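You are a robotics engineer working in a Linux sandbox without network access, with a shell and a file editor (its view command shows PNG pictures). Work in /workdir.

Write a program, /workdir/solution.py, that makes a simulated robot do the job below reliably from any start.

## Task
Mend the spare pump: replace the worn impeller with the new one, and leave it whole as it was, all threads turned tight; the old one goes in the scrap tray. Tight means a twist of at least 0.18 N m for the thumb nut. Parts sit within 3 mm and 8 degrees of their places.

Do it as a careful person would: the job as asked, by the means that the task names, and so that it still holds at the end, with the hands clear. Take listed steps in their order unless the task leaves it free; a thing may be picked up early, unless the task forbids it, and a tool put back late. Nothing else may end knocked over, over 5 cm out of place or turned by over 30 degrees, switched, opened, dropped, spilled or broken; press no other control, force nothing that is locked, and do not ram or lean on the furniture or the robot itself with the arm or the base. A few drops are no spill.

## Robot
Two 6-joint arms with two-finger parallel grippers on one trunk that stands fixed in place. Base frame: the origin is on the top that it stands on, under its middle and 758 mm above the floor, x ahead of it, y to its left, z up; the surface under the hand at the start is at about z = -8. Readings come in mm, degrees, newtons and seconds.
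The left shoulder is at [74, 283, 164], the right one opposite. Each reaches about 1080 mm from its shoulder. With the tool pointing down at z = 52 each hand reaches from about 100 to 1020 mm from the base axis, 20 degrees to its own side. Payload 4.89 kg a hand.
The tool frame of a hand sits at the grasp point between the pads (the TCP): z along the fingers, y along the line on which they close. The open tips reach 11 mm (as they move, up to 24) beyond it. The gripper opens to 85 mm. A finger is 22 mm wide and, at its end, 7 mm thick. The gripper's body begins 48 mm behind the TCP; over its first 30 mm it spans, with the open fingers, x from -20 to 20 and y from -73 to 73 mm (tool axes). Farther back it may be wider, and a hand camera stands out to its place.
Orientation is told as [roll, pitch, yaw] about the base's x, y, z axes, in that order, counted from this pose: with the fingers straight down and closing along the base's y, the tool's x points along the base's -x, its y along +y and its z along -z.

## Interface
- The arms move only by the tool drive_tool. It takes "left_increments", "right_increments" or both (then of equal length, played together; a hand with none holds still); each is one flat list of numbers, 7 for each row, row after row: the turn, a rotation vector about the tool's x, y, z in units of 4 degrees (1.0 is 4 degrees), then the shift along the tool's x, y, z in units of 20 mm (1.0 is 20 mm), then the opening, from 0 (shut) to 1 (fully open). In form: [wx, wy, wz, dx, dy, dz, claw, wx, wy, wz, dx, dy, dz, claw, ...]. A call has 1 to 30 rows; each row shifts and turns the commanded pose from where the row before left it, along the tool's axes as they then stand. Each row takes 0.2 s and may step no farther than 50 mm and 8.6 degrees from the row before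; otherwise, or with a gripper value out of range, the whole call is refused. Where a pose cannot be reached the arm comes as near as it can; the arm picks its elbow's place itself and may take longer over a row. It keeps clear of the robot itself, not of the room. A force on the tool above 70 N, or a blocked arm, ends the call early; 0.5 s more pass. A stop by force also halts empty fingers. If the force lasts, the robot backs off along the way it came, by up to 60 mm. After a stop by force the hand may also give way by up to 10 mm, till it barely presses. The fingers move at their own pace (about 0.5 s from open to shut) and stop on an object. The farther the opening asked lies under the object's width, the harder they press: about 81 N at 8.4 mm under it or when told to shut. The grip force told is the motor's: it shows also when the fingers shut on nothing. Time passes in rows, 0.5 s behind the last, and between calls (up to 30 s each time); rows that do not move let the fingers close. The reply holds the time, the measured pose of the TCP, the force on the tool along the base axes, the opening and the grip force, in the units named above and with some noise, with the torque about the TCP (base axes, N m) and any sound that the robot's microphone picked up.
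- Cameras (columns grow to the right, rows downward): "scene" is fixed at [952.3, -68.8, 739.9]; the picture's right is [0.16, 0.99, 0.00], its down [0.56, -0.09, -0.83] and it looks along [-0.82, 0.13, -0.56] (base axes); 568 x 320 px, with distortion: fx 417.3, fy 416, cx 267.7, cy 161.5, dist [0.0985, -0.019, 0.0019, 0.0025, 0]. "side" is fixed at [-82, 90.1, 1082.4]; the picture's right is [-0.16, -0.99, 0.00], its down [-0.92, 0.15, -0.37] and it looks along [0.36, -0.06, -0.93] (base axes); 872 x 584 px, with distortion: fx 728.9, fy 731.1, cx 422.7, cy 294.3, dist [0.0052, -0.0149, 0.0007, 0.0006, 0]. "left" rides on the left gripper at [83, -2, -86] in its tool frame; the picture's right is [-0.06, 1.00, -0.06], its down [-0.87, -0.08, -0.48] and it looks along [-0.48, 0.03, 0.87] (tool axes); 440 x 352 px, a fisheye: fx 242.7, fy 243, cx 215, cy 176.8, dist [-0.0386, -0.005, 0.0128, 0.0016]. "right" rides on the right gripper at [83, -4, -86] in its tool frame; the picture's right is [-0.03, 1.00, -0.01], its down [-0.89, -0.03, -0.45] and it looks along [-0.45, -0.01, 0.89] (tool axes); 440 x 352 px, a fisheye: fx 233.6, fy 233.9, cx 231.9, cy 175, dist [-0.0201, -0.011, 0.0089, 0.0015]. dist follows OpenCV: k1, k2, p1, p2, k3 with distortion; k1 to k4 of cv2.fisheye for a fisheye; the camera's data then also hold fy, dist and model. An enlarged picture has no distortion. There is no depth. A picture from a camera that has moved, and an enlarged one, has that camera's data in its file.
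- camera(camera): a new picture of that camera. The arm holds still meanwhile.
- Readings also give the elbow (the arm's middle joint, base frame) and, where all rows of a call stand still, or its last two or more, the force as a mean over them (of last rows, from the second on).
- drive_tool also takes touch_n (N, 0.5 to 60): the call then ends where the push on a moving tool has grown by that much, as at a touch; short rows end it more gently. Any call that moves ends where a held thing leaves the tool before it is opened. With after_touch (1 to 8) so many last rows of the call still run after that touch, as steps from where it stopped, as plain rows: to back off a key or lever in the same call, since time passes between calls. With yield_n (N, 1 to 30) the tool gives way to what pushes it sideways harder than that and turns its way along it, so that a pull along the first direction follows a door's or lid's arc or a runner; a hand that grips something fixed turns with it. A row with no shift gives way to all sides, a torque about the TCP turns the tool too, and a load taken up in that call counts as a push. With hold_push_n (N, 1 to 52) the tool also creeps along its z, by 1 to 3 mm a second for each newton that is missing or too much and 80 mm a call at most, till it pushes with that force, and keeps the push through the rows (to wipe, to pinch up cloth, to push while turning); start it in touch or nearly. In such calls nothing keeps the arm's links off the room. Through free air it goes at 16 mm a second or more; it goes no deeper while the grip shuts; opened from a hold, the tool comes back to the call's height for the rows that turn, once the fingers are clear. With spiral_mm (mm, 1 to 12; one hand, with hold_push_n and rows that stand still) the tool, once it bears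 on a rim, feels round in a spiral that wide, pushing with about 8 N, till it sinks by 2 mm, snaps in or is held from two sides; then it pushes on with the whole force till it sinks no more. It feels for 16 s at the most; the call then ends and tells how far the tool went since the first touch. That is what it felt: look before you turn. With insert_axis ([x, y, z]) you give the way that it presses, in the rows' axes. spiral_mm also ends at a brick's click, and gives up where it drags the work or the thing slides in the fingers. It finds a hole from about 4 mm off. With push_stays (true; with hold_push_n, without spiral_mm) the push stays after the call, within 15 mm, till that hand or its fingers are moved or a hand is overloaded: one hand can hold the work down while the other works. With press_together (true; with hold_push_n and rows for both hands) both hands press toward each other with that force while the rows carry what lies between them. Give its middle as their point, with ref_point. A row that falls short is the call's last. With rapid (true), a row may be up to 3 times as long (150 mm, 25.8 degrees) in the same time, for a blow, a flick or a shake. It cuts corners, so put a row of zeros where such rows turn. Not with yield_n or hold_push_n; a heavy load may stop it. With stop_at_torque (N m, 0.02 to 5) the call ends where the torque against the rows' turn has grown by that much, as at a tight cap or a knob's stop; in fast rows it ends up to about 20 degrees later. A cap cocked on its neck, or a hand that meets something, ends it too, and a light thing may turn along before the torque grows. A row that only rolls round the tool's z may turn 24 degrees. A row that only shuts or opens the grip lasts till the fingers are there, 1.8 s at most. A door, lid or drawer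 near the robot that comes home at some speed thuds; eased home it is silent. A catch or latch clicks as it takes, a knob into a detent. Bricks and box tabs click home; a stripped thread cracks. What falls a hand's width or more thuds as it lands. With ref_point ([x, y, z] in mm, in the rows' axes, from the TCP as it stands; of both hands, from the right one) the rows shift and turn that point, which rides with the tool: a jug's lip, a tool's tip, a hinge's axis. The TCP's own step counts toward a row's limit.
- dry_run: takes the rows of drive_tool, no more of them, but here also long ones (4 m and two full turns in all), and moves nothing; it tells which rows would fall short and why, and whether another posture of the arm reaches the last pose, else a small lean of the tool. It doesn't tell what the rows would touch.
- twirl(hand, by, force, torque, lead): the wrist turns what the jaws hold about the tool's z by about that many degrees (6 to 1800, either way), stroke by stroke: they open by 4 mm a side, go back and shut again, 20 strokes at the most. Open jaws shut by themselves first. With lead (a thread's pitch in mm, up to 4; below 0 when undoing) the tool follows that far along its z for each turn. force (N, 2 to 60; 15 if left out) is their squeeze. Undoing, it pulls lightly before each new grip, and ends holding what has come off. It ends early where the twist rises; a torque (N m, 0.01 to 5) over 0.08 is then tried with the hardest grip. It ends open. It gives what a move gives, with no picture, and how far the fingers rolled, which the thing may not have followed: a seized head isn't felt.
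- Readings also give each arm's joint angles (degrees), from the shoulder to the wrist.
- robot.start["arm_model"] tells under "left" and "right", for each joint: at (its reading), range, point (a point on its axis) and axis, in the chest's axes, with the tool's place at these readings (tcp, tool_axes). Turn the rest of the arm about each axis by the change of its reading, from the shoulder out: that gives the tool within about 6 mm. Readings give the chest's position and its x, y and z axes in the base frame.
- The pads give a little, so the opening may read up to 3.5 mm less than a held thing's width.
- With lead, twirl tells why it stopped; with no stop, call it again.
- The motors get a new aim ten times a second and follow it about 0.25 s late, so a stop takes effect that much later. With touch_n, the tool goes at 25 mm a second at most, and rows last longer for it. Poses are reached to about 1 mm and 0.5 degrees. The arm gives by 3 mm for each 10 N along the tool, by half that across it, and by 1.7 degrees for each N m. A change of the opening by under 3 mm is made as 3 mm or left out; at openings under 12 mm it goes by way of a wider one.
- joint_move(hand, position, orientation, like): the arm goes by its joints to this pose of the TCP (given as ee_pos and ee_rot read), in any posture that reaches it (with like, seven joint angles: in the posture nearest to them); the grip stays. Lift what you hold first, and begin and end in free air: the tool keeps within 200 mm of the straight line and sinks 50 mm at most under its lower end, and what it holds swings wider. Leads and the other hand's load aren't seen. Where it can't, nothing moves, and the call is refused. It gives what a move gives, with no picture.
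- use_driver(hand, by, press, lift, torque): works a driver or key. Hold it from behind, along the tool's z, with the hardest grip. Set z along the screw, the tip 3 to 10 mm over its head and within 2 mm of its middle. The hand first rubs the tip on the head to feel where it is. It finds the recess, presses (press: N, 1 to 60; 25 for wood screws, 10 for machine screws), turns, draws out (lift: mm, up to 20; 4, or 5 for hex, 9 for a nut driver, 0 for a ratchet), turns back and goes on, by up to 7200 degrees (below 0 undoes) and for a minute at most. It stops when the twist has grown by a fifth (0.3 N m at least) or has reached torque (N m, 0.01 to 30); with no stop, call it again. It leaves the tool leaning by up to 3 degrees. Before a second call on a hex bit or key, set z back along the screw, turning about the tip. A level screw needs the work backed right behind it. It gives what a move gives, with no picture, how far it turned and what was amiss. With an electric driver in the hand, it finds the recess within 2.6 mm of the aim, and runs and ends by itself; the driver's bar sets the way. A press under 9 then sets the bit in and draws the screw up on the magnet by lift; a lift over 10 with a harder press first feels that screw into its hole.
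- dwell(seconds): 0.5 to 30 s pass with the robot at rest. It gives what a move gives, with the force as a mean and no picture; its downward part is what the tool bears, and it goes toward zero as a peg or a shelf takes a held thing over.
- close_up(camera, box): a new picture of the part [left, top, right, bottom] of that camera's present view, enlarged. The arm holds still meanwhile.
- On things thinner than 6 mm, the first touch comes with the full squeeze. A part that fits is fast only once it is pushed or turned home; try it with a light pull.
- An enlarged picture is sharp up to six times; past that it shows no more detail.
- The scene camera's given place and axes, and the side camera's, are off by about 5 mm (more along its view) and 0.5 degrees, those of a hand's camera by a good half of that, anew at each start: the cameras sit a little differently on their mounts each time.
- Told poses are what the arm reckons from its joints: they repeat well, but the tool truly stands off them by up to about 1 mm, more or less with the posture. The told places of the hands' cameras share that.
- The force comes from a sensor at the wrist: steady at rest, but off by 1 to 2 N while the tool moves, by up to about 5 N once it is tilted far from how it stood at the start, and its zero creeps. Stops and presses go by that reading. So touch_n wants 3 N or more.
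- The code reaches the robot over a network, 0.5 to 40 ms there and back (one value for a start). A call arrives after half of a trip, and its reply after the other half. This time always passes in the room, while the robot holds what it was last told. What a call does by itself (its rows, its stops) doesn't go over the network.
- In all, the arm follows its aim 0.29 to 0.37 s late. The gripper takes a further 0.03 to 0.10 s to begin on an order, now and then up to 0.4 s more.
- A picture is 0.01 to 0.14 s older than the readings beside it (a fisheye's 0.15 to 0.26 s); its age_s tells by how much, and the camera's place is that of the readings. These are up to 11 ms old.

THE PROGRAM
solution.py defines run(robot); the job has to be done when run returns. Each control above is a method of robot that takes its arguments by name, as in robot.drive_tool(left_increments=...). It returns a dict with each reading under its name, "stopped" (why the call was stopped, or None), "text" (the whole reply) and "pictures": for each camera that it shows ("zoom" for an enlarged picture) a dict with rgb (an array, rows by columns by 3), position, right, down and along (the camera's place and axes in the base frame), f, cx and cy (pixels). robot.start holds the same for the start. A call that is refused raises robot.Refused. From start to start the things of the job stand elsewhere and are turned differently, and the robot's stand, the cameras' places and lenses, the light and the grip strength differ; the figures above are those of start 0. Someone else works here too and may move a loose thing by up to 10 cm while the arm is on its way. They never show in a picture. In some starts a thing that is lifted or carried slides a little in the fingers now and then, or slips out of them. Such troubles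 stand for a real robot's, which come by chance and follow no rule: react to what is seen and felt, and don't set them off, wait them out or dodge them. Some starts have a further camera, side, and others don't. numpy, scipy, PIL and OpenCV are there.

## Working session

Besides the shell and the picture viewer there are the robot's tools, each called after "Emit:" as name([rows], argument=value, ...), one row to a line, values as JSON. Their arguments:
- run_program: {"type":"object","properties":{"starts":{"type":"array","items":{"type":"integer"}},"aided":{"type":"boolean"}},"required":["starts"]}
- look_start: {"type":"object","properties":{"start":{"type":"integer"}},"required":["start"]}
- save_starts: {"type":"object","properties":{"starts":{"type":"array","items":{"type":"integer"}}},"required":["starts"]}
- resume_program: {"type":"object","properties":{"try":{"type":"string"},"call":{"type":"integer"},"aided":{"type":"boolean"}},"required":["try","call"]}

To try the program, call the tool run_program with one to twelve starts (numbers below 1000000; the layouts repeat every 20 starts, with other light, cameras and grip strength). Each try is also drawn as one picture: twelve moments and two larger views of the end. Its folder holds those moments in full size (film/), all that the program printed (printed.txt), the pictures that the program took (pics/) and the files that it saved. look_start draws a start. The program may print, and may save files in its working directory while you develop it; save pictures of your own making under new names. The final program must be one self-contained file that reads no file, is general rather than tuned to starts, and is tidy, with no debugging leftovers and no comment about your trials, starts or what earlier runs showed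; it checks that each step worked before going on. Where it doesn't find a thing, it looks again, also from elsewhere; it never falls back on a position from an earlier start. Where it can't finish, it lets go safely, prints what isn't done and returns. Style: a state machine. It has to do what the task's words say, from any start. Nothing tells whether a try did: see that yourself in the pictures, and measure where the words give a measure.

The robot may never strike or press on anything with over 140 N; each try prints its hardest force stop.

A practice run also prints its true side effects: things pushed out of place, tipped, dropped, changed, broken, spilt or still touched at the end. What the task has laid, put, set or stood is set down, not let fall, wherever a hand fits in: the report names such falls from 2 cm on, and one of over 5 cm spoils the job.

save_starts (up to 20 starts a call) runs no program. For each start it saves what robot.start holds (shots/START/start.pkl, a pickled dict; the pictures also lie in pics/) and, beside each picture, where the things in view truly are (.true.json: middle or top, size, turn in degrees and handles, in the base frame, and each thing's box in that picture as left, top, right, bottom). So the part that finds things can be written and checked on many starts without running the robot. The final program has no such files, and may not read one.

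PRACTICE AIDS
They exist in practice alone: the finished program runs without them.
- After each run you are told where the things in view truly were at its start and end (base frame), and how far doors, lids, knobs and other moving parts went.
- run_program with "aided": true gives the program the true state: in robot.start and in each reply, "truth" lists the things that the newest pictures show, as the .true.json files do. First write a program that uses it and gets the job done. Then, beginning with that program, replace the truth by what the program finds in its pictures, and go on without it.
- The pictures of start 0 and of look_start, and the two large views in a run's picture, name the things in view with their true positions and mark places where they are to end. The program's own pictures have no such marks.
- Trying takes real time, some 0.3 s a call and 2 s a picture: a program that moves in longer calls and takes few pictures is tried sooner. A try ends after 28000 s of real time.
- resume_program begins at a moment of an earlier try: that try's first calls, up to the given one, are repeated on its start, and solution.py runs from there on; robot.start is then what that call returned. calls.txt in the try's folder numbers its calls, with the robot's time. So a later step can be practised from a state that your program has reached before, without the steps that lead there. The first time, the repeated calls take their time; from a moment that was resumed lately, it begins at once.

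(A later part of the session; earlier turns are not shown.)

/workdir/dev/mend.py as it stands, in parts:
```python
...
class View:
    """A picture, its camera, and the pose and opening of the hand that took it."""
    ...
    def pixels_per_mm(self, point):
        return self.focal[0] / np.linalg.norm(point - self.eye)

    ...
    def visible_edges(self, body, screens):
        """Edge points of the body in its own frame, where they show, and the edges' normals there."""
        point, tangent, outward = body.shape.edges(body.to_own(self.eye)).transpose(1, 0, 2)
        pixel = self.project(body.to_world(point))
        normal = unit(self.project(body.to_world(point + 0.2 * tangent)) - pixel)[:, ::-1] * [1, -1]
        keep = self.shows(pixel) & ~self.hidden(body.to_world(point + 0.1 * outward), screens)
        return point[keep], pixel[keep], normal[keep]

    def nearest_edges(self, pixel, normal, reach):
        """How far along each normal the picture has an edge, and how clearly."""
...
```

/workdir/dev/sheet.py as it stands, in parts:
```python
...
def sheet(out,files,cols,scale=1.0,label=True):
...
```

```bash
cd /workdir && cat runs/015_start0/log.txt | cut -c1-170
```

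```text
[0 0] == clear_way 
[1 6] == survey 
[5 12] == measure 
[8 22] touch 148.79 148.79 [-0.09  0.24  2.46]
[11 30] touch 0.29 0.29 [-0.7   0.32  3.09]
[11 30] touch 148.79 0.29 [284.57   1.45   0.  ]
[17 40] calib 0.86 [226.    85.81   0.29] 33.75 0.20 [0.98 1.06] [-0.17 -0.04 -3.36  0.12  0.2   0.11] [0.83 2.85]
[17 40] == inspect_spare 
[19 48] search [205.   -76.     0.29] [[ 205.  -80.   10.]
 [  52.  -24.   10.]
 [ 375. -142.   10.]
 [  72.  -90.   10.]]
[20 48] recognise impeller 0.97 [-0.9   4.2   0.06] 30.26
[22 51] recognise impeller 0.74 [0.01 0.08 0.02] 30.09
[22 51] tint 0.40
[22 51] == choose 
[22 51] == unscrew thumb nut
[24 55] pump 0.85 [-0.23 -0.12 -0.08] -0.02
[28 63] nut gripped [0.25 0.22 0.41] [-0.29  0.3   0.59] -0.25 79.20
[29 67] stroke 0 None [ 0.  -0.6  1.1] [ 0.46 -2.41 -5.12] 0.03
[31 76] stroke 1 None [ 0.  -0.3  2.5] [ 0.8  -1.81 -8.33] 0.03
[33 85] stroke 2 None [ 0.2 -0.4  3.7] [ 1.27 -0.67 -8.79] 0.02
[35 94] stroke 3 None [ 0.1 -0.4  5.3] [ 1.18 -3.78 -5.72] 0.02
[37 103] stroke 4 None [-0.1 -0.4  6.5] [ 1.01 -1.35 -8.73] 0.04
[39 112] stroke 5 None [ 0.3 -0.2 10.6] [-0.19  0.09 -0.69] 0.00
[40 113] == set_aside thumb nut
[42 117] in hand thumb nut 0.85 [ 0.21 -0.51  0.41] [-0.08 -0.12 29.56] 0.19 0.00
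[45 121] put thumb nut 1.85 [-0.4 -0.1  1.2] [-0.08 -0.21  1.85] [-0.4   0.04  2.64]
[46 122] == choose thumb nut
[46 122] == unscrew thumb nut
[48 125] pump 0.88 [-0.06  0.05 -0.  ] 0.05
[52 134] nut gripped [0.66 0.27 0.3 ] [0.08 2.9  0.45] -0.25 79.50
[53 138] stroke 0 None [-0.3 -0.2  1.4] [ 1.46 -0.99 -8.82] 0.03
[55 147] stroke 1 None [-0.2 -0.5  2.5] [ 1.5  -0.67 -8.67] 0.03
[57 156] stroke 2 None [ 0.  -0.7  3.9] [ 1.01 -1.17 -9.45] 0.03
[59 165] stroke 3 None [-0.3 -0.4  5.2] [ 1.15 -1.29 -9.11] 0.02
[61 174] stroke 4 None [-0.2 -0.5  6.8] [ 1.51 -0.73 -8.52] 0.04
[63 182] stroke 5 None [-0.2 -0.9  8.2] [ 1.45 -0.83 -9.3 ] 0.02
[65 191] stroke 6 None [-0.4 -0.8 12.1] [-0.23  0.23 -1.19] 0.01
[66 193] == set_aside thumb nut
[68 197] in hand thumb nut 0.83 [ 0.56 -0.17  0.28] [-0.07 -0.22 29.32] 0.07 0.00
[71 201] put thumb nut 1.60 [-1.  -0.1  0. ] [ 0.33 -0.33  1.5 ] [-0.95  0.02  2.71]
[72 203] == choose thumb nut
[72 203] == lift_off pump head
[74 206] pump 0.87 [-0.41 -0.49 -0.02] 0.02
[78 213] gripped pump head [ 0.25 -0.09 -0.08] [-0.24  0.64  0.71] -0.03 70.00
[79 214]    up None [-0.05  0.11  5.12] [-0.2   0.42 -2.44]
[80 215]    up None [-0.05  0.01 11.22] [ 0.06  0.18 -2.7 ]
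[81 217]    up None [-0.15  0.21 16.82] [ 0.01  0.19 -2.67]
[82 218]    up None [-0.35  0.41 22.82] [-0.02  0.21 -2.5 ]
[83 220]    up None [ 0.25  0.11 28.82] [-0.06  0.12 -2.66]
[83 220] == set_aside pump head
[85 223] in hand pump head 0.92 [-0.11 -0.85 -0.24] [ 0.   -0.61 29.82] 0.34 0.10
[88 228] put pump head 0.89 [-0.1 -0.6 -1.5] [ 0.61 -0.31  0.89] [ 0.08 -0.52  0.15]
[89 229] == choose pump head
[89 229] == lift_off stage bowl
[91 232] pump 0.83 [-0.23 -0.68 -0.1 ] 0.10
[95 239] pump again 0.79 [225.82  85.23  -0.2 ] 33.92
[99 245] gripped stage bowl [ 0.12 -0.52  0.95] [-0.24  0.17  0.52] -0.16 64.50
[100 247]    up None [-0.08 -0.32  9.25] [-0.18 -0.2  -0.29]
[101 248]    up None [ 0.02 -0.32 17.05] [-0.2   0.01 -0.13]
[102 250]    up None [-0.18 -0.22 26.05] [ 0.19  0.1  -0.6 ]
[103 251]    up None [-0.18 -0.32 35.05] [-0.22  0.28 -0.41]
[104 252]    up None [-0.28 -0.22 43.25] [-0.2   0.29 -0.39]
[104 252] == set_aside stage bowl
[106 256] in hand stage bowl 0.83 [-0.75 -0.56 -0.19] [-0.87 -0.16 33.82] 0.49 0.00
[109 260] put stage bowl 1.00 [-0.3 -0.5  1. ] [ 0.16 -0.16  0.9 ] [-0.84  0.    2.66]
[110 261] == choose stage bowl
[110 261] == lift_off impeller
[112 264] pump 0.80 [-0.27 -0.2  -0.08] -0.07
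[112 264] tint 0.34 0.40
[116 270] gripped impeller [ 0.22  0.06 -0.14] [-1.22  1.82  0.66] 1.72 76.40
[117 272]    up None [0.32 0.06 6.16] [-2.19  1.81 -5.81]
[118 273]    up None [ 0.12  0.06 14.46] [-1.06  2.45 -8.03]
[119 274]    up None [ 0.12 -0.14 23.66] [-0.47  3.46 -6.6 ]
[120 276]    up None [ 0.22 -0.44 35.06] [-0.16  0.16  0.01]
[121 277]    up None [ 0.22 -0.34 42.56] [-0.18  0.13 -0.1 ]
[121 277] == set_aside impeller
[123 281] in hand impeller 0.65 [-0.3  -0.1  -0.03] [ 0.02 -0.23 41.77] 0.10 -1.13
[126 285] put impeller 0.74 [-0.4 -0.5  1.3] [ 0.44 -0.8   0.64] [-0.6   0.12  2.84]
[127 286] == choose impeller
[127 286] == lift_off stage bowl
[129 290] pump 0.86 [ 0.13 -0.04  0.08] -0.14
[133 296] gripped stage bowl [-0.09 -0.13  0.2 ] [-0.26  0.24  0.96] -0.16 64.00
[134 298]    up None [ 0.11 -0.03 14.  ] [-0.22  0.36 -0.33]
[135 300]    up None [ 0.11 -0.23 29.1 ] [-0.32  0.27 -0.37]
[136 301]    up None [-0.09  0.17 42.9 ] [-0.44  0.2  -0.68]
[137 303]    up None [-0.39  0.27 56.8 ] [-0.48  0.09  0.1 ]
[138 304]    up None [-0.29  0.07 72.  ] [-0.55  0.69 -0.1 ]
[138 304] == set_aside stage bowl
[140 308] in hand stage bowl 0.85 [-0.5  -0.59 -0.54] [-0.75 -0.69 32.71] 0.68 0.00
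[143 312] put stage bowl 1.19 [-0.2 -0.1  1.4] [ 0.39 -0.6   1.09] [-0.57  0.09  2.76]
[144 314] == choose stage bowl
[144 314] == lift_off impeller
[146 317] pump 0.82 [-0.29  0.26  0.02] -0.01
[146 317] tint 0.03 0.40
[150 323] gripped impeller [-0.09 -0.04  0.21] [-0.61  0.52  0.58] 1.72 76.40
[151 324]    up None [-0.19  0.06 15.01] [ -0.43   0.47 -11.32]
[152 326]    up None [-0.29 -0.04 29.21] [ -0.08  -0.66 -10.78]
[153 328]    up None [-0.09  0.06 45.61] [-1.42  0.62 -6.05]
[154 329]    up None [ 0.01 -0.24 60.11] [-0.96  0.5  -0.25]
[155 331]    up None [-0.09 -0.04 73.01] [-0.21 -0.35  0.13]
[155 331] == discard impeller
[159 337] in hand impeller 0.76 [-1.22 -0.41 -0.06] [-1.29 -0.26 42.1 ] 0.18 -0.15
[162 342] put impeller 0.52 [-0.1 -0.4  1. ] [ 0.56 -0.2   0.42] [-0.35 -0.37  2.74]
[163 343] == choose impeller
[163 343] == fetch impeller
[165 348] recognise impeller 0.76 [ 0.1  -0.16 -0.07] 32.90
[168 352] == fit_on impeller
[170 355] pump 0.83 [-0.03  0.04 -0.28] -0.09
[172 357] in hand impeller 0.69 [-0.42 -0.28 -0.03] [-0.35  0.06 41.86] 0.23 -1.36
[174 360]    down 102.40 None [-0.17 -0.21 -0.02] [-0.16  0.06  0.54] [0.09, -0.06, 0.02]
[175 362]    down 92.52 None [ 0.12  0.33 -0.15] [-0.15  0.41  1.1 ] [0.12, -0.06, 0.01]
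[176 364]    down 82.63 None [0.52 0.46 3.12] [-0.54  5.34 10.17] [0.23, 0.01, 0.04]
[177 367]    down 72.75 None [0.02 0.5  0.69] [ 0.61  5.72 10.24] [0.12, -0.2, 0.04]
[178 369]    down 62.87 None [-0.09  0.24 -0.24] [ 1.7   8.89 10.91] [0.23, -0.06, 0.04]
[179 371]    down 52.98 None [ 0.21  0.17 -0.07] [-0.72  9.08 10.9 ] [0.24, -0.08, 0.04]
[180 373]    down 43.10 None [0.1  0.31 0.5 ] [ 2.12 12.94 11.92] [0.3, -0.07, 0.06]
[181 375]    push None [ 0.    0.11 -0.5 ] [ 0.57 14.77 20.09] [0.34, -0.02, 0.05]
[183 378] == choose impeller
[183 378] == fetch stage bowl
[185 382] recognise stage bowl 0.85 [0.38 0.29 0.33] -0.00
[188 386] == fit_on stage bowl
[190 390] pump 0.78 [-0.57 -0.74 -0.3 ] -0.15
[194 396] pump again 0.81 [225.77  84.44   0.07] 33.75
[196 398] in hand stage bowl 0.81 [-0.41 -0.23 -0.35] [-1.04  0.03 32.93] 0.13 0.00
[198 402]    down 102.40 None [ 0.2  -0.29  0.1 ] [ 0.34 -0.17 -0.16] [0.07, 0.07, 0.02]
[199 404]    down 92.52 None [ 0.09  0.04 -0.03] [-0.07 -0.06  0.08] [0.09, -0.04, 0.02]
[200 406]    down 82.63 None [-0.01  0.28 -0.16] [ 0.1  -0.06  0.44] [0.05, -0.04, 0.03]
[201 408]    down 72.75 None [ 0.28 -0.19 -0.19] [-0.04  0.14  0.12] [0.05, -0.03, 0.02]
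[202 410]    down 62.87 None [ 0.28 -0.35 -0.02] [-0.07  0.26  0.27] [0.03, -0.06, 0.02]
[203 412]    down 52.98 None [-0.33  0.68 -0.25] [-0.14  0.19  0.42] [0.02, -0.05, 0.02]
[204 414]    down 43.10 None [0.67 0.32 0.32] [0.06 0.4  1.97] [0.0, -0.05, 0.03]
[205 416]    push None [0.67 0.32 0.22] [-3.93  4.31 19.52] [0.25, -0.32, -0.04]
[207 419] == choose stage bowl
[207 419] == fetch impeller
[209 422] recognise impeller 0.30 [ 0.34 -0.8   0.16] -2.21
[211 426] search [146.25 -25.58   0.29] [[ 145.  -31.   10.]
 [  51.   -6.   10.]
 [ 275.  -21.   10.]
 [ 308.  142.   10.]
 [ 375. -142.   10.]]
[212 426] recognise impeller 0.41 [1.11 4.58 0.03] -0.34
[213 426] recognise impeller 0.12 [-1.02 11.83  0.02] 0.01
[214 426] recognise impeller 0.24 [24.8  -7.11  0.04] 45.51
[215 426] recognise impeller 0.22 [-22.84  -2.24  -0.  ] 45.09
[217 431] search [241.04  53.43] [[ 143.  -37.   10.]
 [ 198.  173.   10.]
 [  57.   -1.   10.]
 [ 353.  134.   10.]
 [ 259.  234.   10.]
 [ 375. -143.   10.]
 [ 252.   20.   10.]
 [ 364.  220.   10.]]
[218 431] recognise impeller 0.43 [ 2.58 10.37  0.02] -1.01
[219 431] recognise impeller 0.12 [-2.29  2.44 -0.  ] 9.93
[220 431] recognise impeller 0.00 [ -4.18 -23.72   0.  ] 0.00
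[221 431] recognise impeller 0.14 [-15.48  14.58  -0.  ] 2.00
[223 436] search [ 184.21 -158.68] [[ 146.  -43.   10.]
 [ 276.  -25.   10.]
 [ 376. -140.   10.]
 [  71.  -98.   10.]]
[224 436] recognise impeller 0.00 [ -4.12 -23.82   0.  ] 0.00
[225 436] recognise impeller 0.30 [-23.49  -7.83   0.01] 24.23
[226 436] recognise impeller 0.30 [-5.27  9.46  0.01] 28.96
[227 436] recognise impeller 0.27 [21.83 -0.03  0.01] 13.50
[229 441] search [288.41 230.2 ] [[ 283.  234.   10.]
 [ 351.  228.   10.]
 [ 250.   27.   10.]
 [ 338.  127.   10.]
 [ 376. -144.   10.]]
[230 441] recognise impeller 0.21 [-6.75  2.1  -0.03] 11.32
[231 441] recognise impeller 0.21 [ 0.98 24.15 -0.01] 44.11
[232 441] recognise impeller 0.15 [-13.96  13.66  -0.01] 3.49
[233 441] recognise impeller 0.10 [ 7.85 11.99 -0.  ] 9.76
[233 441] Traceback (most recent call last):
  File "solution.py", line 47, in run
    state = job.step(state) if hasattr(job, 'step') else state()
                                                         ~~~~~^^
  File "mend", line 1137, in fetch
  File "mend", line 975, in go_to
  File "mend", line 967, in search
mend.Trouble: the impeller is not to be found
```

```bash
cd /workdir && grep -v stroke runs/015_start9/log.txt | cut -c1-170; ls runs/015_start9 runs/015_start9/film
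```

```text
[0 0] == clear_way 
[1 6] == survey 
[5 13] == measure 
[8 23] touch 151.29 151.29 [-0.33  0.37  2.86]
[11 30] touch 6.49 6.49 [-0.34  0.59  3.02]
[11 30] touch 151.29 6.49 [275.    86.61   0.  ]
[17 40] calib 0.87 [319.2  -28.25   6.49] 102.14 0.24 [1.04 1.03] [ 0.41 -2.65 -9.14 -0.12 -0.16 -0.  ] [0.45 0.55]
[17 40] == inspect_spare 
[19 48] search [260.   217.     6.49] [[ 361. -211.   16.]
 [ 410. -300.   16.]
 [ 254.  219.   16.]]
[20 48] recognise impeller 0.95 [-1.56  2.5   0.04] 35.69
[22 51] recognise impeller 0.03 [ 0.57 12.38  0.  ] 23.55
[24 54] search [252.44 221.5    6.52] [[ 364. -213.   16.]
 [ 277.  292.   16.]
 [ 410. -301.   16.]]
[25 54] recognise impeller 0.90 [-0.97  3.89  0.02] 35.00
[27 58] recognise impeller 0.78 [-0.46  0.1   0.05] 34.96
[27 58] tint 0.29
[27 58] == choose 
[27 58] == unscrew thumb nut
[29 62] pump 0.88 [0.13 0.07 0.05] 0.00
[33 69] nut gripped [ 0.37 -0.45  0.14] [-0.62 -0.2   1.23] -0.41 67.60
[49 136] == set_aside thumb nut
[51 140] in hand thumb nut 0.89 [0.96 0.22 0.49] [ 0.39 -0.18 29.16] 0.66 0.00
[54 145] put thumb nut 2.06 [0.2 0.4 0.7] [ 0.34 -0.21  1.96] [-0.27  0.62  2.53]
[55 146] == choose thumb nut
[55 146] == unscrew thumb nut
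[57 149] pump 0.88 [ 0.01 -0.13 -0.04] 0.06
[61 156] nut gripped [-0.2  -0.27  0.03] [-0.2   0.27  0.19] -0.41 83.30
[77 224] == set_aside thumb nut
[79 227] in hand thumb nut 0.84 [ 0.85 -0.3   0.6 ] [ 0.8  -0.09 29.15] 0.12 -0.00
[82 231] put thumb nut 2.36 [0.6 0.2 0.8] [-0.09 -0.18  2.36] [0.19 0.43 2.42]
[83 233] == choose thumb nut
[83 233] == lift_off pump head
[85 236] pump 0.57 [-0.17 -0.34 -0.05] 0.33
[93 248] pump again 0.57 [319.39 -28.69   6.51] 102.31
[93 248] Traceback (most recent call last):
  File "solution.py", line 47, in run
    state = job.step(state) if hasattr(job, 'step') else state()
                                                         ~~~~~^^
  File "mend", line 1087, in lift_off
  File "mend", line 914, in check_pump
mend.Trouble: the pump does not look as it should

runs/015_start9:
calls.txt
film
film.png
log.txt
pics
printed.txt
solution.py
states.pkl
views.pkl

runs/015_start9/film:
00_0s.png
01_21s.png
02_34s.png
03_54s.png
04_67s.png
05_91s.png
06_108s.png
07_135s.png
08_152s.png
09_187s.png
10_213s.png
11_248s.png
```

```bash
cd /workdir && cat dev/vis.py dev/sheet.py dev/s8.py; cat runs/015_start9/printed.txt | tail -30; ls runs/015_start9/pics | tail
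```

```text
import sys,pickle,glob,time
sys.path.insert(0,'/workdir/dev')
from sheet import sheet
for f in sorted(glob.glob('/workdir/src/*.py')): exec(compile(open(f).read(),f,'exec'))
np.set_printoptions(precision=2,suppress=True,linewidth=200)
def draw(view,bodies,screens=(),k=1):
    im=cv2.resize(view.rgb[...,::-1].copy(),None,fx=k,fy=k,interpolation=cv2.INTER_CUBIC)
    for b in bodies:
        p,px,n=view.visible_edges(b,[*bodies,*screens])
        if not len(p): continue
        sp=max(2.5,.45*view.pixels_per_mm(b.middle)); o,c=view.nearest_edges(px,n,sp)
        for q,oo,cc in zip(px,o,c): cv2.circle(im,(int(((q[0]+.5)*k-.5)*16),int(((q[1]+.5)*k-.5)*16)),14,(0,255,0) if cc>.3 and abs(oo)<.7*sp else (0,0,255),-1,cv2.LINE_AA,4)
    return im
def geo():
    L=pickle.load(open('/workdir/dev/geo.pkl','rb')); D={}
    for name,pic,(p,rpy),w,t in L: D.setdefault(name,[]).append(View(pic,p,tool_axes(rpy[2],rpy[1],rpy[0]),w))
    return D
def survey(s):
    f=sorted(glob.glob(f'/workdir/runs/01[123]_start{s}/log.pkl'))[-1]
    log,T,tr=pickle.load(open(f,'rb')); D={}
    for tag,pic,tcp,axes,w in log: D.setdefault(tag,[]).append(View(pic,tcp,axes,w))
    return D,T
import sys,cv2,numpy as np,os
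def sheet(out,files,cols,scale=1.0,label=True):
    ims=[cv2.imread(f) if isinstance(f,str) else f for f in files]
    h=max(i.shape[0] for i in ims); w=max(i.shape[1] for i in ims)
    rows=(len(ims)+cols-1)//cols
    S=np.zeros((rows*h,cols*w,3),np.uint8)
    for k,i in enumerate(ims):
        y,x=k//cols*h,k%cols*w
        S[y:y+i.shape[0],x:x+i.shape[1]]=i
        if label and isinstance(files[k],str):
            p=files[k].split('/')
            cv2.putText(S,(p[-3][4:]+' ' if len(p)>2 else '')+p[-1][:-4],(x+3,y+int(14/min(scale,1))),0,0.45/min(scale,1),(0,255,255),1 if scale>0.7 else 2)
    if scale!=1: S=cv2.resize(S,None,fx=scale,fy=scale,interpolation=cv2.INTER_AREA if scale<1 else cv2.INTER_CUBIC)
    cv2.imwrite(out,S)
if __name__=='__main__':
    sheet('/workdir/pics/v.png',sys.argv[3:],int(sys.argv[1]),float(sys.argv[2]))
__name__='x'
exec(open('/workdir/dev/s6.py').read())
R=pickle.load(open('dev/pumps.pkl','rb'))
for s in range(19):
    D,T=survey(s); o,y,S,sl,m,ti=R[s]; b=Chart(D['survey'][0],3).board(); t=time.time()
    known=pump(o,y,S[0],S[2],sl,ti).whole+[Body(TRAY,at_height(T['scrap']['top'],o[2]),np.eye(3),np.ones(3))]
    print(s,[[(round(apart(p,T['impeller']['centre'])),round(b.depth(p[:2]))) for p in Chart(D[k][0].mount(m),o[2]+10).odd_things(b,known)] for k in('survey','impfar')],round(time.time()-t,1))
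END 93 Trouble('the pump does not look as it should')
111_zoom.json
111_zoom.png
114_left.json
114_left.png
116_zoom.json
116_zoom.png
118_zoom.json
118_zoom.png
120_zoom.json
120_zoom.png
```

```bash
cd /workdir && cat > dev/sv.py <<'E'
"""sv.py run cols size call[:k]...   shows saved views"""
import sys,pickle
sys.path.insert(0,'/workdir/dev')
import mend
from mend import *
from sheet import sheet
np.set_printoptions(precision=2,suppress=True,linewidth=200)
def draw(view,bodies,screens=(),size=400,marks=True):
    k=size/view.rgb.shape[1]
    im=cv2.resize(view.rgb[...,::-1].copy(),None,fx=k,fy=k,interpolation=cv2.INTER_CUBIC if k>1 else cv2.INTER_AREA)
    for b in bodies if marks else ():
        p,px,n=view.visible_edges(b,[*bodies,*screens])
        if not len(p): continue
        sp=max(2.5,.45*view.pixels_per_mm(b.middle)); o,c=view.nearest_edges(px,n,sp)
        for q,oo,cc in zip(px,o,c): cv2.circle(im,(int(((q[0]+.5)*k-.5)*16),int(((q[1]+.5)*k-.5)*16)),14,(0,255,0) if cc>.3 and abs(oo)<.7*sp else (0,0,255),-1,cv2.LINE_AA,4)
    return im
def load(run):
    out=[]
    for n,st,d,b,s in pickle.load(open(f'/workdir/runs/{run}/views.pkl','rb')):
        v=View.__new__(View); v.__dict__.update(d); v._grains={}
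        if isinstance(v.rgb,bytes): v.rgb=cv2.imdecode(np.frombuffer(v.rgb,np.uint8),1)
        v.shade=cv2.GaussianBlur(np.log(v.rgb.astype(np.float32)+25),(0,0),0.9)
        out.append((n,st,v,b,s))
    return out
def state(run,call): return pickle.loads(pickle.load(open(f'/workdir/runs/{run}/states.pkl','rb'))[call])[0]
if __name__=='__main__':
    ims=[]; cols,size=int(sys.argv[1]),int(sys.argv[2])
    for a in sys.argv[3:]:
        if 'start' in a: V=load(a); continue
        for n,st,v,b,s in V:
            if n==int(a.rstrip('n')):
                im=draw(v,b,s,size,not a.endswith('n')); cv2.putText(im,f'{n} {st}',(3,14),0,.45,(0,255,255)); ims.append(im)
    sheet('/workdir/pics/v.png',ims,cols)
E
python3 dev/sv.py 3 480 015_start9 57n 85n 85 015_start0 209n 185n 207
```

```text
(no output)
```

View /workdir/pics/v.png

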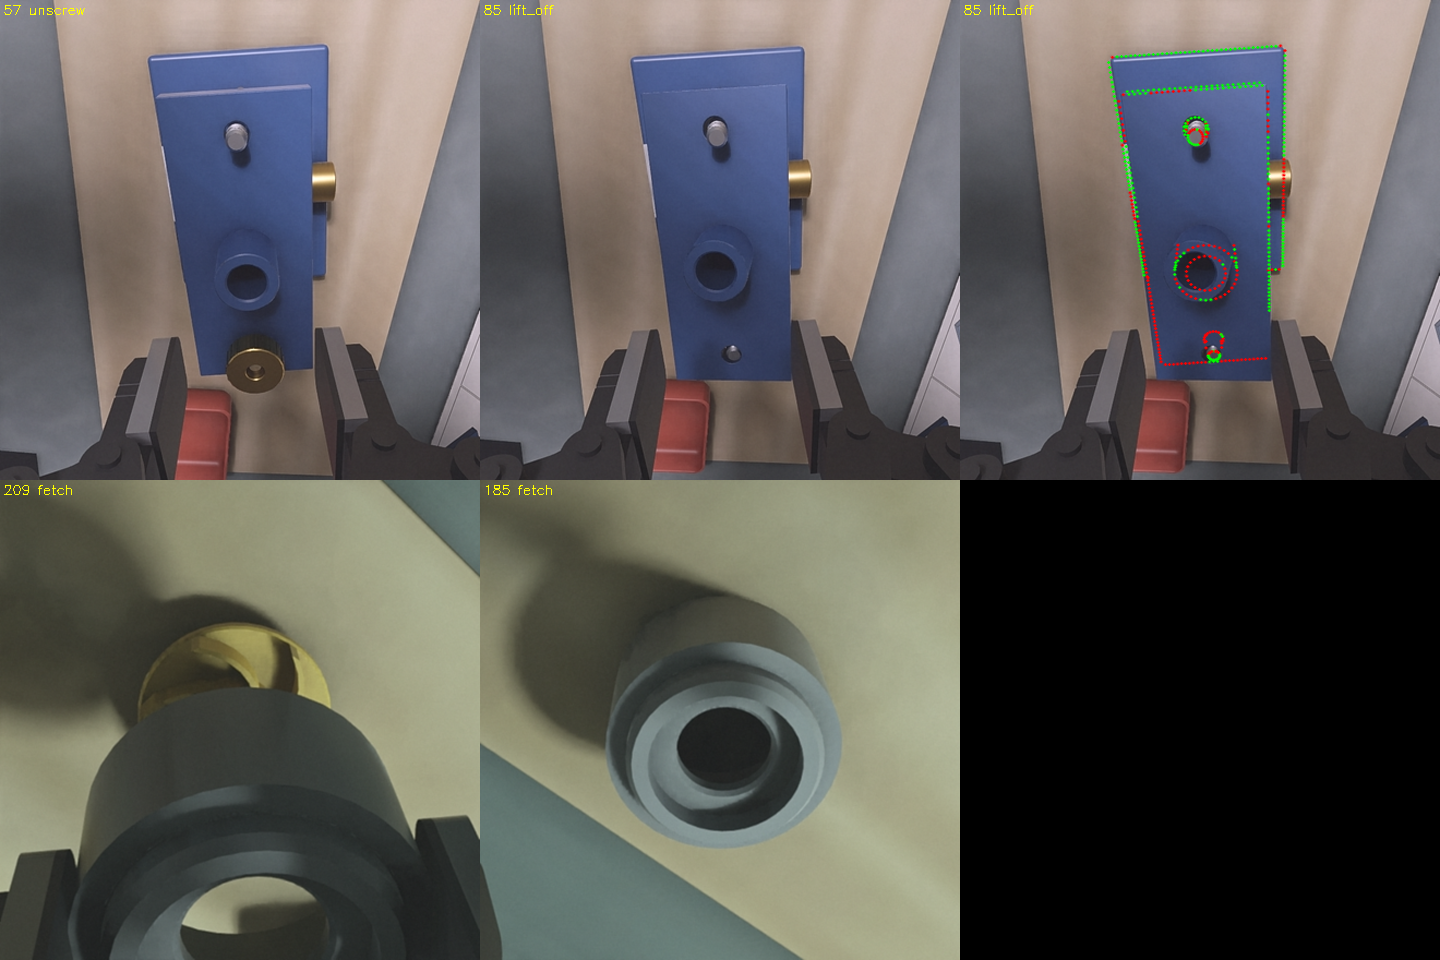

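```bash
cd /workdir && grep stroke runs/015_start9/log.txt | cut -c1-170; sed -n '72,86p' runs/015_start9/calls.txt | cut -c1-200; python3 dev/sheet.py 2 0.8 runs/015_start9/film/09_187s.png runs/015_start9/film/10_213s.png runs/015_start9/film/11_248s.png; grep -v "stroke\|  up\|recogn\|^ \[\|search" runs/015_start3/log.txt | cut -c1-150 | sed -n '3,200p' | grep -v "=="
```

```text
[34 73] stroke 0 None [-0.2  0.   1.4] [ 0.99  0.1  -5.66] 0.03
[36 82] stroke 1 None [ 0.  -0.1  2.8] [ 0.88  0.09 -5.92] 0.02
[38 91] stroke 2 None [-0.3  0.1  4. ] [ 1.18 -0.54 -8.33] 0.03
[40 99] stroke 3 None [-0.3 -0.1  5.2] [ 1.11 -0.49 -8.51] 0.02
[42 108] stroke 4 None [-0.3 -0.1  6.8] [ 0.81 -0.16 -5.66] 0.02
[44 117] stroke 5 None [-0.2  0.   7.6] [ 0.95 -0.53 -7.15] 0.03
[46 126] stroke 6 None [-0.2 -0.3  9.3] [ 1.53 -0.67 -8.49] 0.02
[48 135] stroke 7 None [-0.3 -0.4 13.6] [ 0.    0.09 -0.51] 0.00
[62 160] stroke 0 None [0.3 0.  1.1] [ 0.12 -0.72 -8.58] 0.03
[64 169] stroke 1 None [0.2 0.2 3. ] [ 0.04 -0.39 -5.79] 0.03
[66 178] stroke 2 None [0.5 0.1 3.9] [ 0.74 -0.83 -8.24] 0.02
[68 186] stroke 3 None [ 0.3 -0.2  5.9] [ 0.84 -0.5  -5.19] 0.04
[70 196] stroke 4 None [ 0.5 -0.3  7.1] [ 0.74 -0.39 -5.34] 0.02
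[72 204] stroke 5 None [ 0.4 -0.1  8.3] [ 1.06 -1.06 -7.9 ] 0.02
[74 213] stroke 6 None [ 0.4 -0.3  9.7] [ 1.12 -0.94 -8.37] 0.03
[76 222] stroke 7 None [ 0.5  0.2 13.5] [-0.07  0.01 -0.85] 0.00
72 204.4 s drive_tool
73 209.3 s drive_tool
74 213.3 s drive_tool
75 218.2 s drive_tool
76 222.2 s drive_tool
77 223.6 s drive_tool
78 227.2 s drive_tool
79 227.3 s close_up
80 228.1 s drive_tool
81 229.7 s drive_tool
82 231.4 s drive_tool
83 232.7 s drive_tool
84 235.8 s drive_tool
85 235.8 s close_up
86 239.3 s drive_tool
[8 24] touch 135.19 135.09 [ 0.26 -0.52  2.97]
[11 32] touch 0.99 0.99 [0.14 0.1  2.37]
[11 32] touch 135.09 0.99 [339.02  36.88   0.  ]
[17 42] calib 0.83 [240.32  14.95   0.99] 100.33 0.18 [0.96 0.96] [-2.7   1.2   0.81 -0.26  0.27  0.28] [-0.37  1.64]
[22 53] tint 0.36
[24 57] pump 0.86 [-0.07  0.09 -0.11] -0.03
[28 65] nut gripped [ 0.52 -0.15 -0.16] [0.63 0.84 0.27] -0.07 72.20
[40 111] in hand thumb nut 0.80 [0.25 0.22 0.54] [-0.01  0.21 28.63] 0.70 0.00
[43 116] put thumb nut 1.88 [-0.2 -0.2  1.7] [0.64 0.19 1.88] [-0.44 -0.04  2.53]
[46 120] pump 0.77 [ 0.2   0.51 -0.1 ] 0.05
[50 128] nut gripped [0.26 0.16 0.21] [-0.11  0.14  0.51] -0.47 72.10
[66 192] in hand thumb nut 0.85 [ 0.46 -0.29  0.6 ] [ 0.05 -0.05 29.06] 0.24 -0.00
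[69 196] put thumb nut 7.76 [ 0.3 -0.2  0.4] [-0.11  0.66  2.46] [ 0.27 -0.09  0.24]
[72 201] pump 0.75 [ 0.36  1.61 -0.19] 0.17
[76 208] pump again 0.80 [240.79  16.22   0.78] 100.66
[80 216] gripped pump head [-0.2   0.19  0.07] [-0.47  0.78  1.12] 0.31 89.30
[87 227] in hand pump head 0.87 [-0.23 -0.39  0.32] [-0.43 -0.22 29.77] 0.36 -0.06
[90 232] put pump head 1.04 [ 0.8  0.2 -1.3] [ 0.58 -1.07  0.94] [0.6  0.19 1.1 ]
[93 236] pump 0.77 [-0.43 -0.69 -0.27] -0.22
[97 243] pump again 0.80 [240.51  15.44   0.54] 100.36
[101 252] gripped stage bowl [ 0.06  0.39 -0.51] [-0.5  -0.16  0.11] -0.05 80.90
[108 263] in hand stage bowl 0.86 [0.07 0.46 0.5 ] [-0.17  0.18 32.03] 0.16 0.00
[111 267] put stage bowl 0.59 [ 0.4 -0.6  1.6] [ 0.34 -0.16  0.59] [ 0.11 -0.32  2.77]
[114 272] pump 0.81 [-0.18  0.02 -0.22] 0.04
[114 272] tint 0.35 0.36
[118 279] gripped impeller [ 0.57 -0.09  0.65] [-0.86  0.08  0.92] 1.84 86.30
[125 290] in hand impeller 0.61 [-0.41  0.3   0.19] [-0.24 -0.01 41.03] 0.61 1.03
[128 294] put impeller 0.49 [ 0.3 -0.3  1.4] [-0.12 -0.09  0.49] [-0.18 -0.04  2.96]
[131 299] pump 0.76 [-0.01 -0.   -0.14] 0.04
[135 306] gripped stage bowl [-0.56  0.22 -0.14] [ 0.1  -0.04  0.42] -0.05 81.10
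[142 318] in hand stage bowl 0.87 [-0.17 -0.48  0.05] [-0.28  0.15 31.95] 0.21 0.00
[145 322] put stage bowl 0.26 [ 0.3 -1.   1.1] [ 0.26 -0.2   0.26] [ 0.12 -0.44  2.52]
[148 327] pump 0.79 [-0.27  0.07 -0.14] 0.01
[148 327] tint -0.12 0.36
[152 334] gripped impeller [-0.06 -0.47  0.52] [0.11 0.21 0.64] 1.84 85.80
[161 348] in hand impeller 0.71 [-0.27  0.01 -0.09] [ 0.16  0.1  40.61] 0.56 -0.48
[164 353] put impeller 0.30 [ 0.4 -0.2  1.4] [0.8  0.09 0.2 ] [0.44 0.13 2.84]
[172 369] pump 0.85 [ 0.21  0.06 -0.06] -0.01
[174 372] in hand impeller 0.63 [-0.03 -0.49  0.01] [-0.06  0.04 40.41] 0.45 -0.43
[176 376]    down 102.40 None [ 0.34 -0.22 -0.11] [-0.5   0.28 -0.18] [0.02, 0.03, 0.01]
[177 378]    down 92.52 None [ 0.13 -0.55 -0.16] [-0.75  0.1   0.41] [0.08, 0.04, 0.01]
[178 379]    down 82.63 None [ 0.02 -0.08  0.09] [-1.28 -2.52 -0.37] [-0.02, 0.06, 0.0]
[179 381]    down 72.75 None [ 0.01 -0.21  0.74] [-1.85 -2.96  0.8 ] [-0.07, 0.16, -0.01]
[180 383]    down 62.87 None [ 0.01 -0.24 -0.31] [-0.21 -4.37  0.75] [-0.01, 0.09, 0.0]
[181 385]    down 52.98 None [-0.3   0.03  1.04] [ 0.21 -4.34  2.76] [-0.03, 0.0, 0.0]
[182 387]    down 43.10 None [ 0.09 -0.09 -0.21] [-2.72 -2.52  2.44] [-0.02, 0.13, 0.0]
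[183 389]    push None [ 0.29 -0.29 -0.31] [-6.95 -0.93 19.24] [0.1, -0.06, 0.01]
[192 406] pump 0.82 [-0.43  0.14 -0.15] 0.15
[194 409] in hand stage bowl 0.85 [-0.35  0.32 -0.46] [-0.63  0.12 31.01] 0.10 -0.00
[196 413]    down 102.40 None [ 0.16 -0.05 -0.61] [-0.04  0.41  0.  ] [-0.03, -0.03, 0.0]
[197 415]    down 92.52 None [-0.05  0.22 -0.56] [ 0.49  0.35 -0.15] [0.03, 0.06, 0.0]
[198 416]    down 82.63 None [ 0.14 -0.    0.69] [0.37 0.1  0.3 ] [0.05, 0.02, 0.0]
[199 419]    down 72.75 None [ 0.14  0.07 -0.16] [0.62 0.14 0.04] [-0.02, 0.04, 0.0]
[200 420]    down 62.87 None [ 0.03 -0.16  0.29] [0.5  0.47 0.07] [0.01, 0.05, 0.0]
[201 422]    down 52.98 None [ 0.02 -0.09  0.34] [0.4  0.13 0.23] [0.03, 0.04, 0.01]
[202 424]    down 43.10 None [ 0.11 -0.22  0.29] [0.67 0.15 0.46] [0.07, 0.1, 0.0]
[203 426]    push None [ 0.41 -0.72  0.19] [-2.72  4.36 19.25] [-0.01, 0.48, 0.09]
[231 452] Traceback (most recent call last):
  File "solution.py", line 47, in run
    state = job.step(state) if hasattr(job, 'step') else state()
                                                         ~~~~~^^
  File "mend", line 1137, in fetch
  File "mend", line 975, in go_to
mend.Trouble: the impeller is not to be found
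```

View /workdir/pics/v.png

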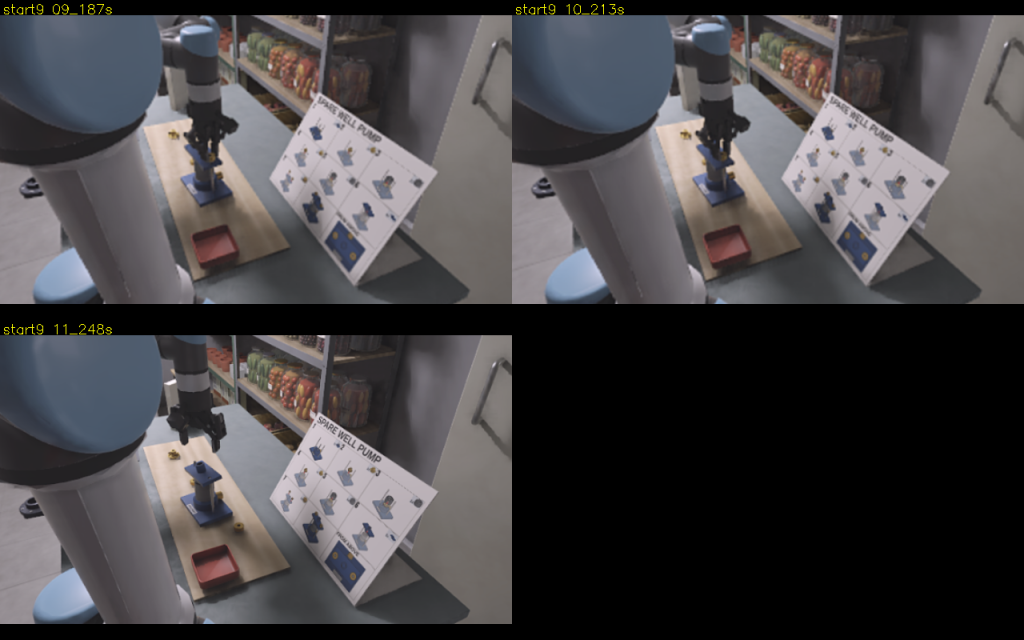

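```bash
cd /workdir && cat dev/p_torque.py; for s in 17 19; do grep -v "^ \[" runs/015_start$s/log.txt | cut -c1-150 | sed -n '6,200p' | head -75; done
```

```text
_choose=Job.choose
def choose(self):
    if abs(self.foot.origin[0]-318)>8 or self.foot.scale[2]>.95: return _choose(self)
    arm=self.arm
    def steps(d,n,lim):
        out=[]; y=arm.yaw
        for k in range(n):
            arm.drive(arm.rolling(d)+arm.still(3)); out.append(f'{arm.yaw-y:.0f}:{arm.twist:.2f}')
            if abs(arm.twist)>lim: break
        LOG(d,' '.join(out),arm.read('grasp_force'))
    for nut in self.stack[-2:]:
        self.part=nut
        for k in range(3):
            self.take_nut(nut,160); y=arm.yaw
            st=arm.drive(arm.rolling(-320,lead=PITCH),stop_at_torque=.12); LOG('run',st,arm.yaw-y,arm.twist); self.let_go(nut)
            if st: break
        nut.slack=0
    for nut in self.stack[-2:]:
        self.take_nut(nut,100); y=arm.yaw
        st=arm.drive(arm.rolling(-150,5),stop_at_torque=.3); LOG('tight',st,arm.yaw-y,arm.twist); self.let_go(nut)
    LOG(arm.reply['text'][:900])
    nut=self.stack[-2]
    self.take_nut(nut,100); steps(5,6,2); steps(-5,8,.5); steps(-10,20,2.5); self.let_go(nut)
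    self.check_pump(self.pump_yaw())
Job.choose=choose
[11 32] touch 132.29 6.29 [238.86 -68.68   0.  ]
[17 43] calib 0.86 [315.19  -7.89   6.29] 119.17 0.03 [0.93 0.9 ] [-2.48 -0.91  0.6   0.11  0.17 -0.35] [1.85 1.21]
[17 43] == inspect_spare 
[19 50] search [212.   201.     6.29] [[ 413. -284.   16.]
[20 50] recognise impeller 0.91 [-1.33  2.74  0.1 ] 20.04
[22 53] recognise impeller 0.68 [ 0.33  0.28 -0.11] 22.83
[22 53] tint 0.33
[22 53] == choose 
[26 62] nut gripped [ 0.42 -0.03  0.56] [-0.28  0.41  1.24] -0.08 61.50
[27 66] run None -320.00 0.02
[32 77] nut gripped [0.12 0.07 0.06] [-0.14  0.16  0.83] -0.08 61.50
[33 80] run row 13: torque -243.90 -0.17
[38 90] nut gripped [ 0.36 -0.31  0.27] [0.55 2.47 0.7 ] -0.08 61.20
[39 93] run row 8: torque -156.30 -0.08
[44 102] nut gripped [0.12 0.17 1.21] [0.1  0.35 1.91] -0.08 61.90
[45 103] tight row 2: torque -1.40 -0.35
[50 111] nut gripped [ 0.06 -0.51  0.49] [-0.84  1.12  0.92] 0.32 61.80
[51 118] tight row 22: torque -103.30 -0.21
[52 119] time_s: 119.1
left_ee_pos: [293.1, 31.8, 140.1]
left_ee_rot: [0.4, 0.3, -44.6]
left_contact_force: [-0.2, -0.1, 0.1]
left_mean force: [-0.19, -0.05, 0.11]
left_torque: [0.02, -0.02, -0.01]
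left_width: 35.5
left_grasp_force: 0.2
left_joint angles: [42.0, 0.1, 0.0, 121.6, 121.5, 90.4, -2.5]
left_elbow: [56.0, 414.0, 588.9]
right_ee_pos: [-208.3, -888.3, 429.8]
right_ee_rot: [0.1, -0.1, -134.3]
right_contact_force: [-0.2, 0.0, -0.3]
right_mean force: [-0.1, -0.06, -0.23]
right_torque: [0.01, -0.04, 0.01]
right_width: 85.2
right_grasp_force: 0.1
right_joint angles: [-134.2, 5.3, 0.0, 72.2, 77.6, 89.9, 0.0]
right_elbow: [36.9, -453.0, 587.2]
left joints allow a turn about the tool's z of: [170.0, -170.0]
chest position: [0.1, -0.0, 163.9]
chest axes: [[1.0, 0.0, 0.0], [0.0, 1.0, 0.0], [0.0, 0.0, 1.0]]
[56 126] nut gripped [-0.28 -0.43 -0.79] [-0.87  0.43  1.25] -0.08 62.00
[62 135] 5 5:-0.19 10:-0.16 15:0.00 20:-0.06 25:-0.31 30:-0.01 61.60
[70 147] -5 -4:0.12 -9:0.32 -14:0.26 -19:0.28 -24:0.25 -29:0.28 -34:0.22 -39:0.32 60.90
[90 178] -10 -10:0.31 -20:0.37 -30:0.26 -40:0.28 -50:0.22 -61:0.17 -70:0.14 -81:0.15 -90:0.11 -100:0.05 -110:0.17 -120:0.41 -130:0.52 -140:0.42 -149:0
[93 185] pump 0.30 [7.01 2.3  0.  ] -0.62
[101 200] pump again 0.53 [384.18 -60.12   6.17] 159.47
[101 200] Traceback (most recent call last):
  File "solution.py", line 47, in run
    state = job.step(state) if hasattr(job, 'step') else state()
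                                                         ~~~~~^^
  File "<string>", line 24, in choose
  File "mend", line 914, in check_pump
mend.Trouble: the pump does not look as it should

[11 33] touch 132.49 2.69 [ 225.42 -118.86    0.  ]
[17 43] calib 0.84 [ 321.43 -109.55    2.69] 102.40 0.16 [0.99 0.93] [-5.66 -3.6  -0.62  0.09  0.37  0.03] [0.35 0.31]
[17 43] == inspect_spare 
[19 50] search [281.    23.     2.69] [[ 394. -306.   13.]
[20 50] recognise impeller 0.91 [-0.68  2.64  0.07] 47.32
[22 54] recognise impeller 0.78 [-0.14  0.08  0.15] 46.95
[22 54] tint 0.28
[22 54] == choose 
[26 62] nut gripped [ 0.29 -0.64 -0.02] [-1.4  -0.2   0.93] -0.07 50.10
[27 63] run row 2: torque -2.30 -0.16
[32 71] nut gripped [ 0.07  0.17 -0.47] [-0.61  0.13  0.97] -0.07 60.00
[33 72] run row 2: torque -2.20 -0.12
[38 80] nut gripped [0.19 0.16 0.73] [-0.08  0.36  1.84] -0.07 59.90
[39 83] tight row 5: torque -21.60 -0.21
[44 91] nut gripped [-0.43  0.47  0.44] [-1.37  1.13  2.18] -0.37 59.80
[45 93] tight row 4: torque -14.60 -0.19
[46 94] time_s: 94.2
left_ee_pos: [312.0, -62.7, 139.7]
left_ee_rot: [0.3, -0.2, 37.6]
left_contact_force: [-0.5, -0.3, -0.3]
left_mean force: [-0.2, 0.22, -0.04]
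left_torque: [0.05, -0.08, 0.01]
left_width: 38.1
left_grasp_force: 0.1
left_joint angles: [48.3, 12.3, 0.0, 107.9, 119.9, 90.2, 86.0]
left_elbow: [114.9, 348.0, 578.9]
right_ee_pos: [-208.0, -888.4, 430.0]
right_ee_rot: [0.0, 0.0, -134.1]
right_contact_force: [-0.2, -0.3, -0.4]
right_mean force: [0.24, -0.43, -0.38]
right_torque: [0.04, -0.02, 0.03]
right_width: 85.1
right_grasp_force: 0.0
right_joint angles: [-134.1, 5.4, 0.0, 72.0, 77.5, 90.0, 0.0]
right_elbow: [37.1, -454.1, 587.0]
left joints allow a turn about the tool's z of: [260.0, -90.0]
chest position: [0.1, 0.2, 164.1]
chest axes: [[1.0, 0.0, 0.0], [0.0, 1.0, 0.0], [0.0, 0.0, 1.0]]
[50 101] nut gripped [-0.31  0.16  0.73] [-3.08  2.7   2.67] -0.07 60.00
[56 110] 5 5:-0.08 10:-0.12 15:-0.06 20:-0.02 25:0.07 30:-0.07 60.40
[64 121] -5 -4:-0.02 -9:0.07 -15:0.11 -20:0.14 -24:0.18 -29:0.15 -34:0.20 -39:0.21 59.90
[84 150] -10 -10:0.20 -20:0.22 -30:0.17 -40:0.29 -50:0.13 -60:0.00 -70:0.11 -80:0.17 -90:0.27 -100:-0.09 -110:0.10 -120:0.41 -130:0.56 -140:0.56 -149:
[87 155] pump 0.31 [ 6.1   2.85 -0.01] 3.07
[95 170] pump again 0.61 [ 386.93 -158.34    2.52] 172.75
[95 170] Traceback (most recent call last):
  File "solution.py", line 47, in run
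    state = job.step(state) if hasattr(job, 'step') else state()
                                                         ~~~~~^^
  File "<string>", line 24, in choose
  File "mend", line 914, in check_pump
mend.Trouble: the pump does not look as it should
```

```bash
cd /workdir; cat show_truth.py; grep -h -- "^\[[0-9 ]*\] -10 " runs/015_start1[79]/log.txt; python3 - <<'E'
import json,glob
f=glob.glob('/workdir/shots/9/pics/*scene.true.json')[0]
d=json.load(open(f))
for t in (d if isinstance(d,list) else d.get('things',d)): print(json.dumps(t)[:260])
E
```

```text
import json,glob,pickle,sys
for s in range(20):
    th={}
    for f in sorted(glob.glob(f'shots/{s}/pics/*.true.json')):
        for t in json.load(open(f))['things']:
            k=(t['name'],tuple(t.get('centre',t.get('top'))))
            th[k]=t
    d=pickle.load(open(f'shots/{s}/start.pkl','rb'))
    print('== start',s,list(d['pictures']),d['left_ee_pos'],d['right_ee_pos'],d['chest position'], [ (k,v['rgb'].shape, [round(x) for x in v['position']]) for k,v in d['pictures'].items() if k in('scene','side')])
    for k,t in th.items():
        print('   ',{a:b for a,b in t.items() if a not in('box','tilt')})
[90 178] -10 -10:0.31 -20:0.37 -30:0.26 -40:0.28 -50:0.22 -61:0.17 -70:0.14 -81:0.15 -90:0.11 -100:0.05 -110:0.17 -120:0.41 -130:0.52 -140:0.42 -149:0.67 -159:0.75 -170:0.53 -179:0.63 -190:0.56 -199:0.66 62.00
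[84 150] -10 -10:0.20 -20:0.22 -30:0.17 -40:0.29 -50:0.13 -60:0.00 -70:0.11 -80:0.17 -90:0.27 -100:-0.09 -110:0.10 -120:0.41 -130:0.56 -140:0.56 -149:0.72 -159:0.82 -169:0.64 -180:0.59 -190:0.63 -199:0.74 57.30
{"name": "spare pump foot", "centre": [319.0, -28.0, 73.0], "size": [144.0, 100.0, 133.0], "yaw": -78.0, "tilt": 0, "foot_top_z": [6.0, 139.0], "box": [199, 169, 258, 213]}
{"name": "impeller", "centre": [252.0, 221.0, 19.0], "size": [41.0, 41.0, 27.0], "yaw": -84.0, "tilt": 0, "foot_top_z": [6.0, 33.0], "box": [182, 139, 195, 150]}
{"name": "stage bowl", "centre": [319.0, -28.0, 67.0], "size": [54.0, 54.0, 33.0], "yaw": -78.0, "tilt": 0, "foot_top_z": [50.0, 84.0], "box": [216, 170, 238, 185]}
{"name": "stage bowl", "centre": [319.0, -28.0, 95.0], "size": [54.0, 54.0, 33.0], "yaw": -78.0, "tilt": 0, "foot_top_z": [78.0, 111.0], "box": [215, 163, 237, 175]}
{"name": "pump head", "centre": [319.0, -28.0, 128.0], "size": [128.0, 56.0, 45.0], "yaw": -78.0, "tilt": 0, "foot_top_z": [105.0, 151.0], "box": [204, 138, 247, 173]}
{"name": "thumb nut", "centre": [308.0, 21.0, 135.0], "size": [26.0, 26.0, 17.0], "yaw": -78.0, "tilt": 0, "foot_top_z": [127.0, 144.0], "box": [211, 135, 221, 145]}
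{"name": "thumb nut", "centre": [329.0, -77.0, 135.0], "size": [26.0, 26.0, 17.0], "yaw": -78.0, "tilt": 0, "foot_top_z": [127.0, 144.0], "box": [227, 154, 239, 165]}
{"name": "scrap", "top": [288.0, -260.0, 10.0], "size": [87.0, 87.0], "yaw": 94.0}
{"name": "spare pump leaflet", "centre": [618.0, -238.0, 127.0], "size": [409.0, 187.0, 258.0], "yaw": -85.0, "tilt": 0, "foot_top_z": [-2.0, 256.0], "box": [299, 85, 489, 303]}
{"name": "pump parts board", "centre": [318.0, 49.0, 2.0], "size": [735.0, 232.0, 8.0], "yaw": -86.0, "tilt": 0, "foot_top_z": [-2.0, 6.0], "box": [158, 111, 323, 297]}
{"name": "scrap tray", "centre": [288.0, -260.0, 19.0], "size": [92.0, 92.0, 27.0], "yaw": 94.0, "tilt": 0, "foot_top_z": [6.0, 33.0], "box": [211, 231, 266, 282]}
```

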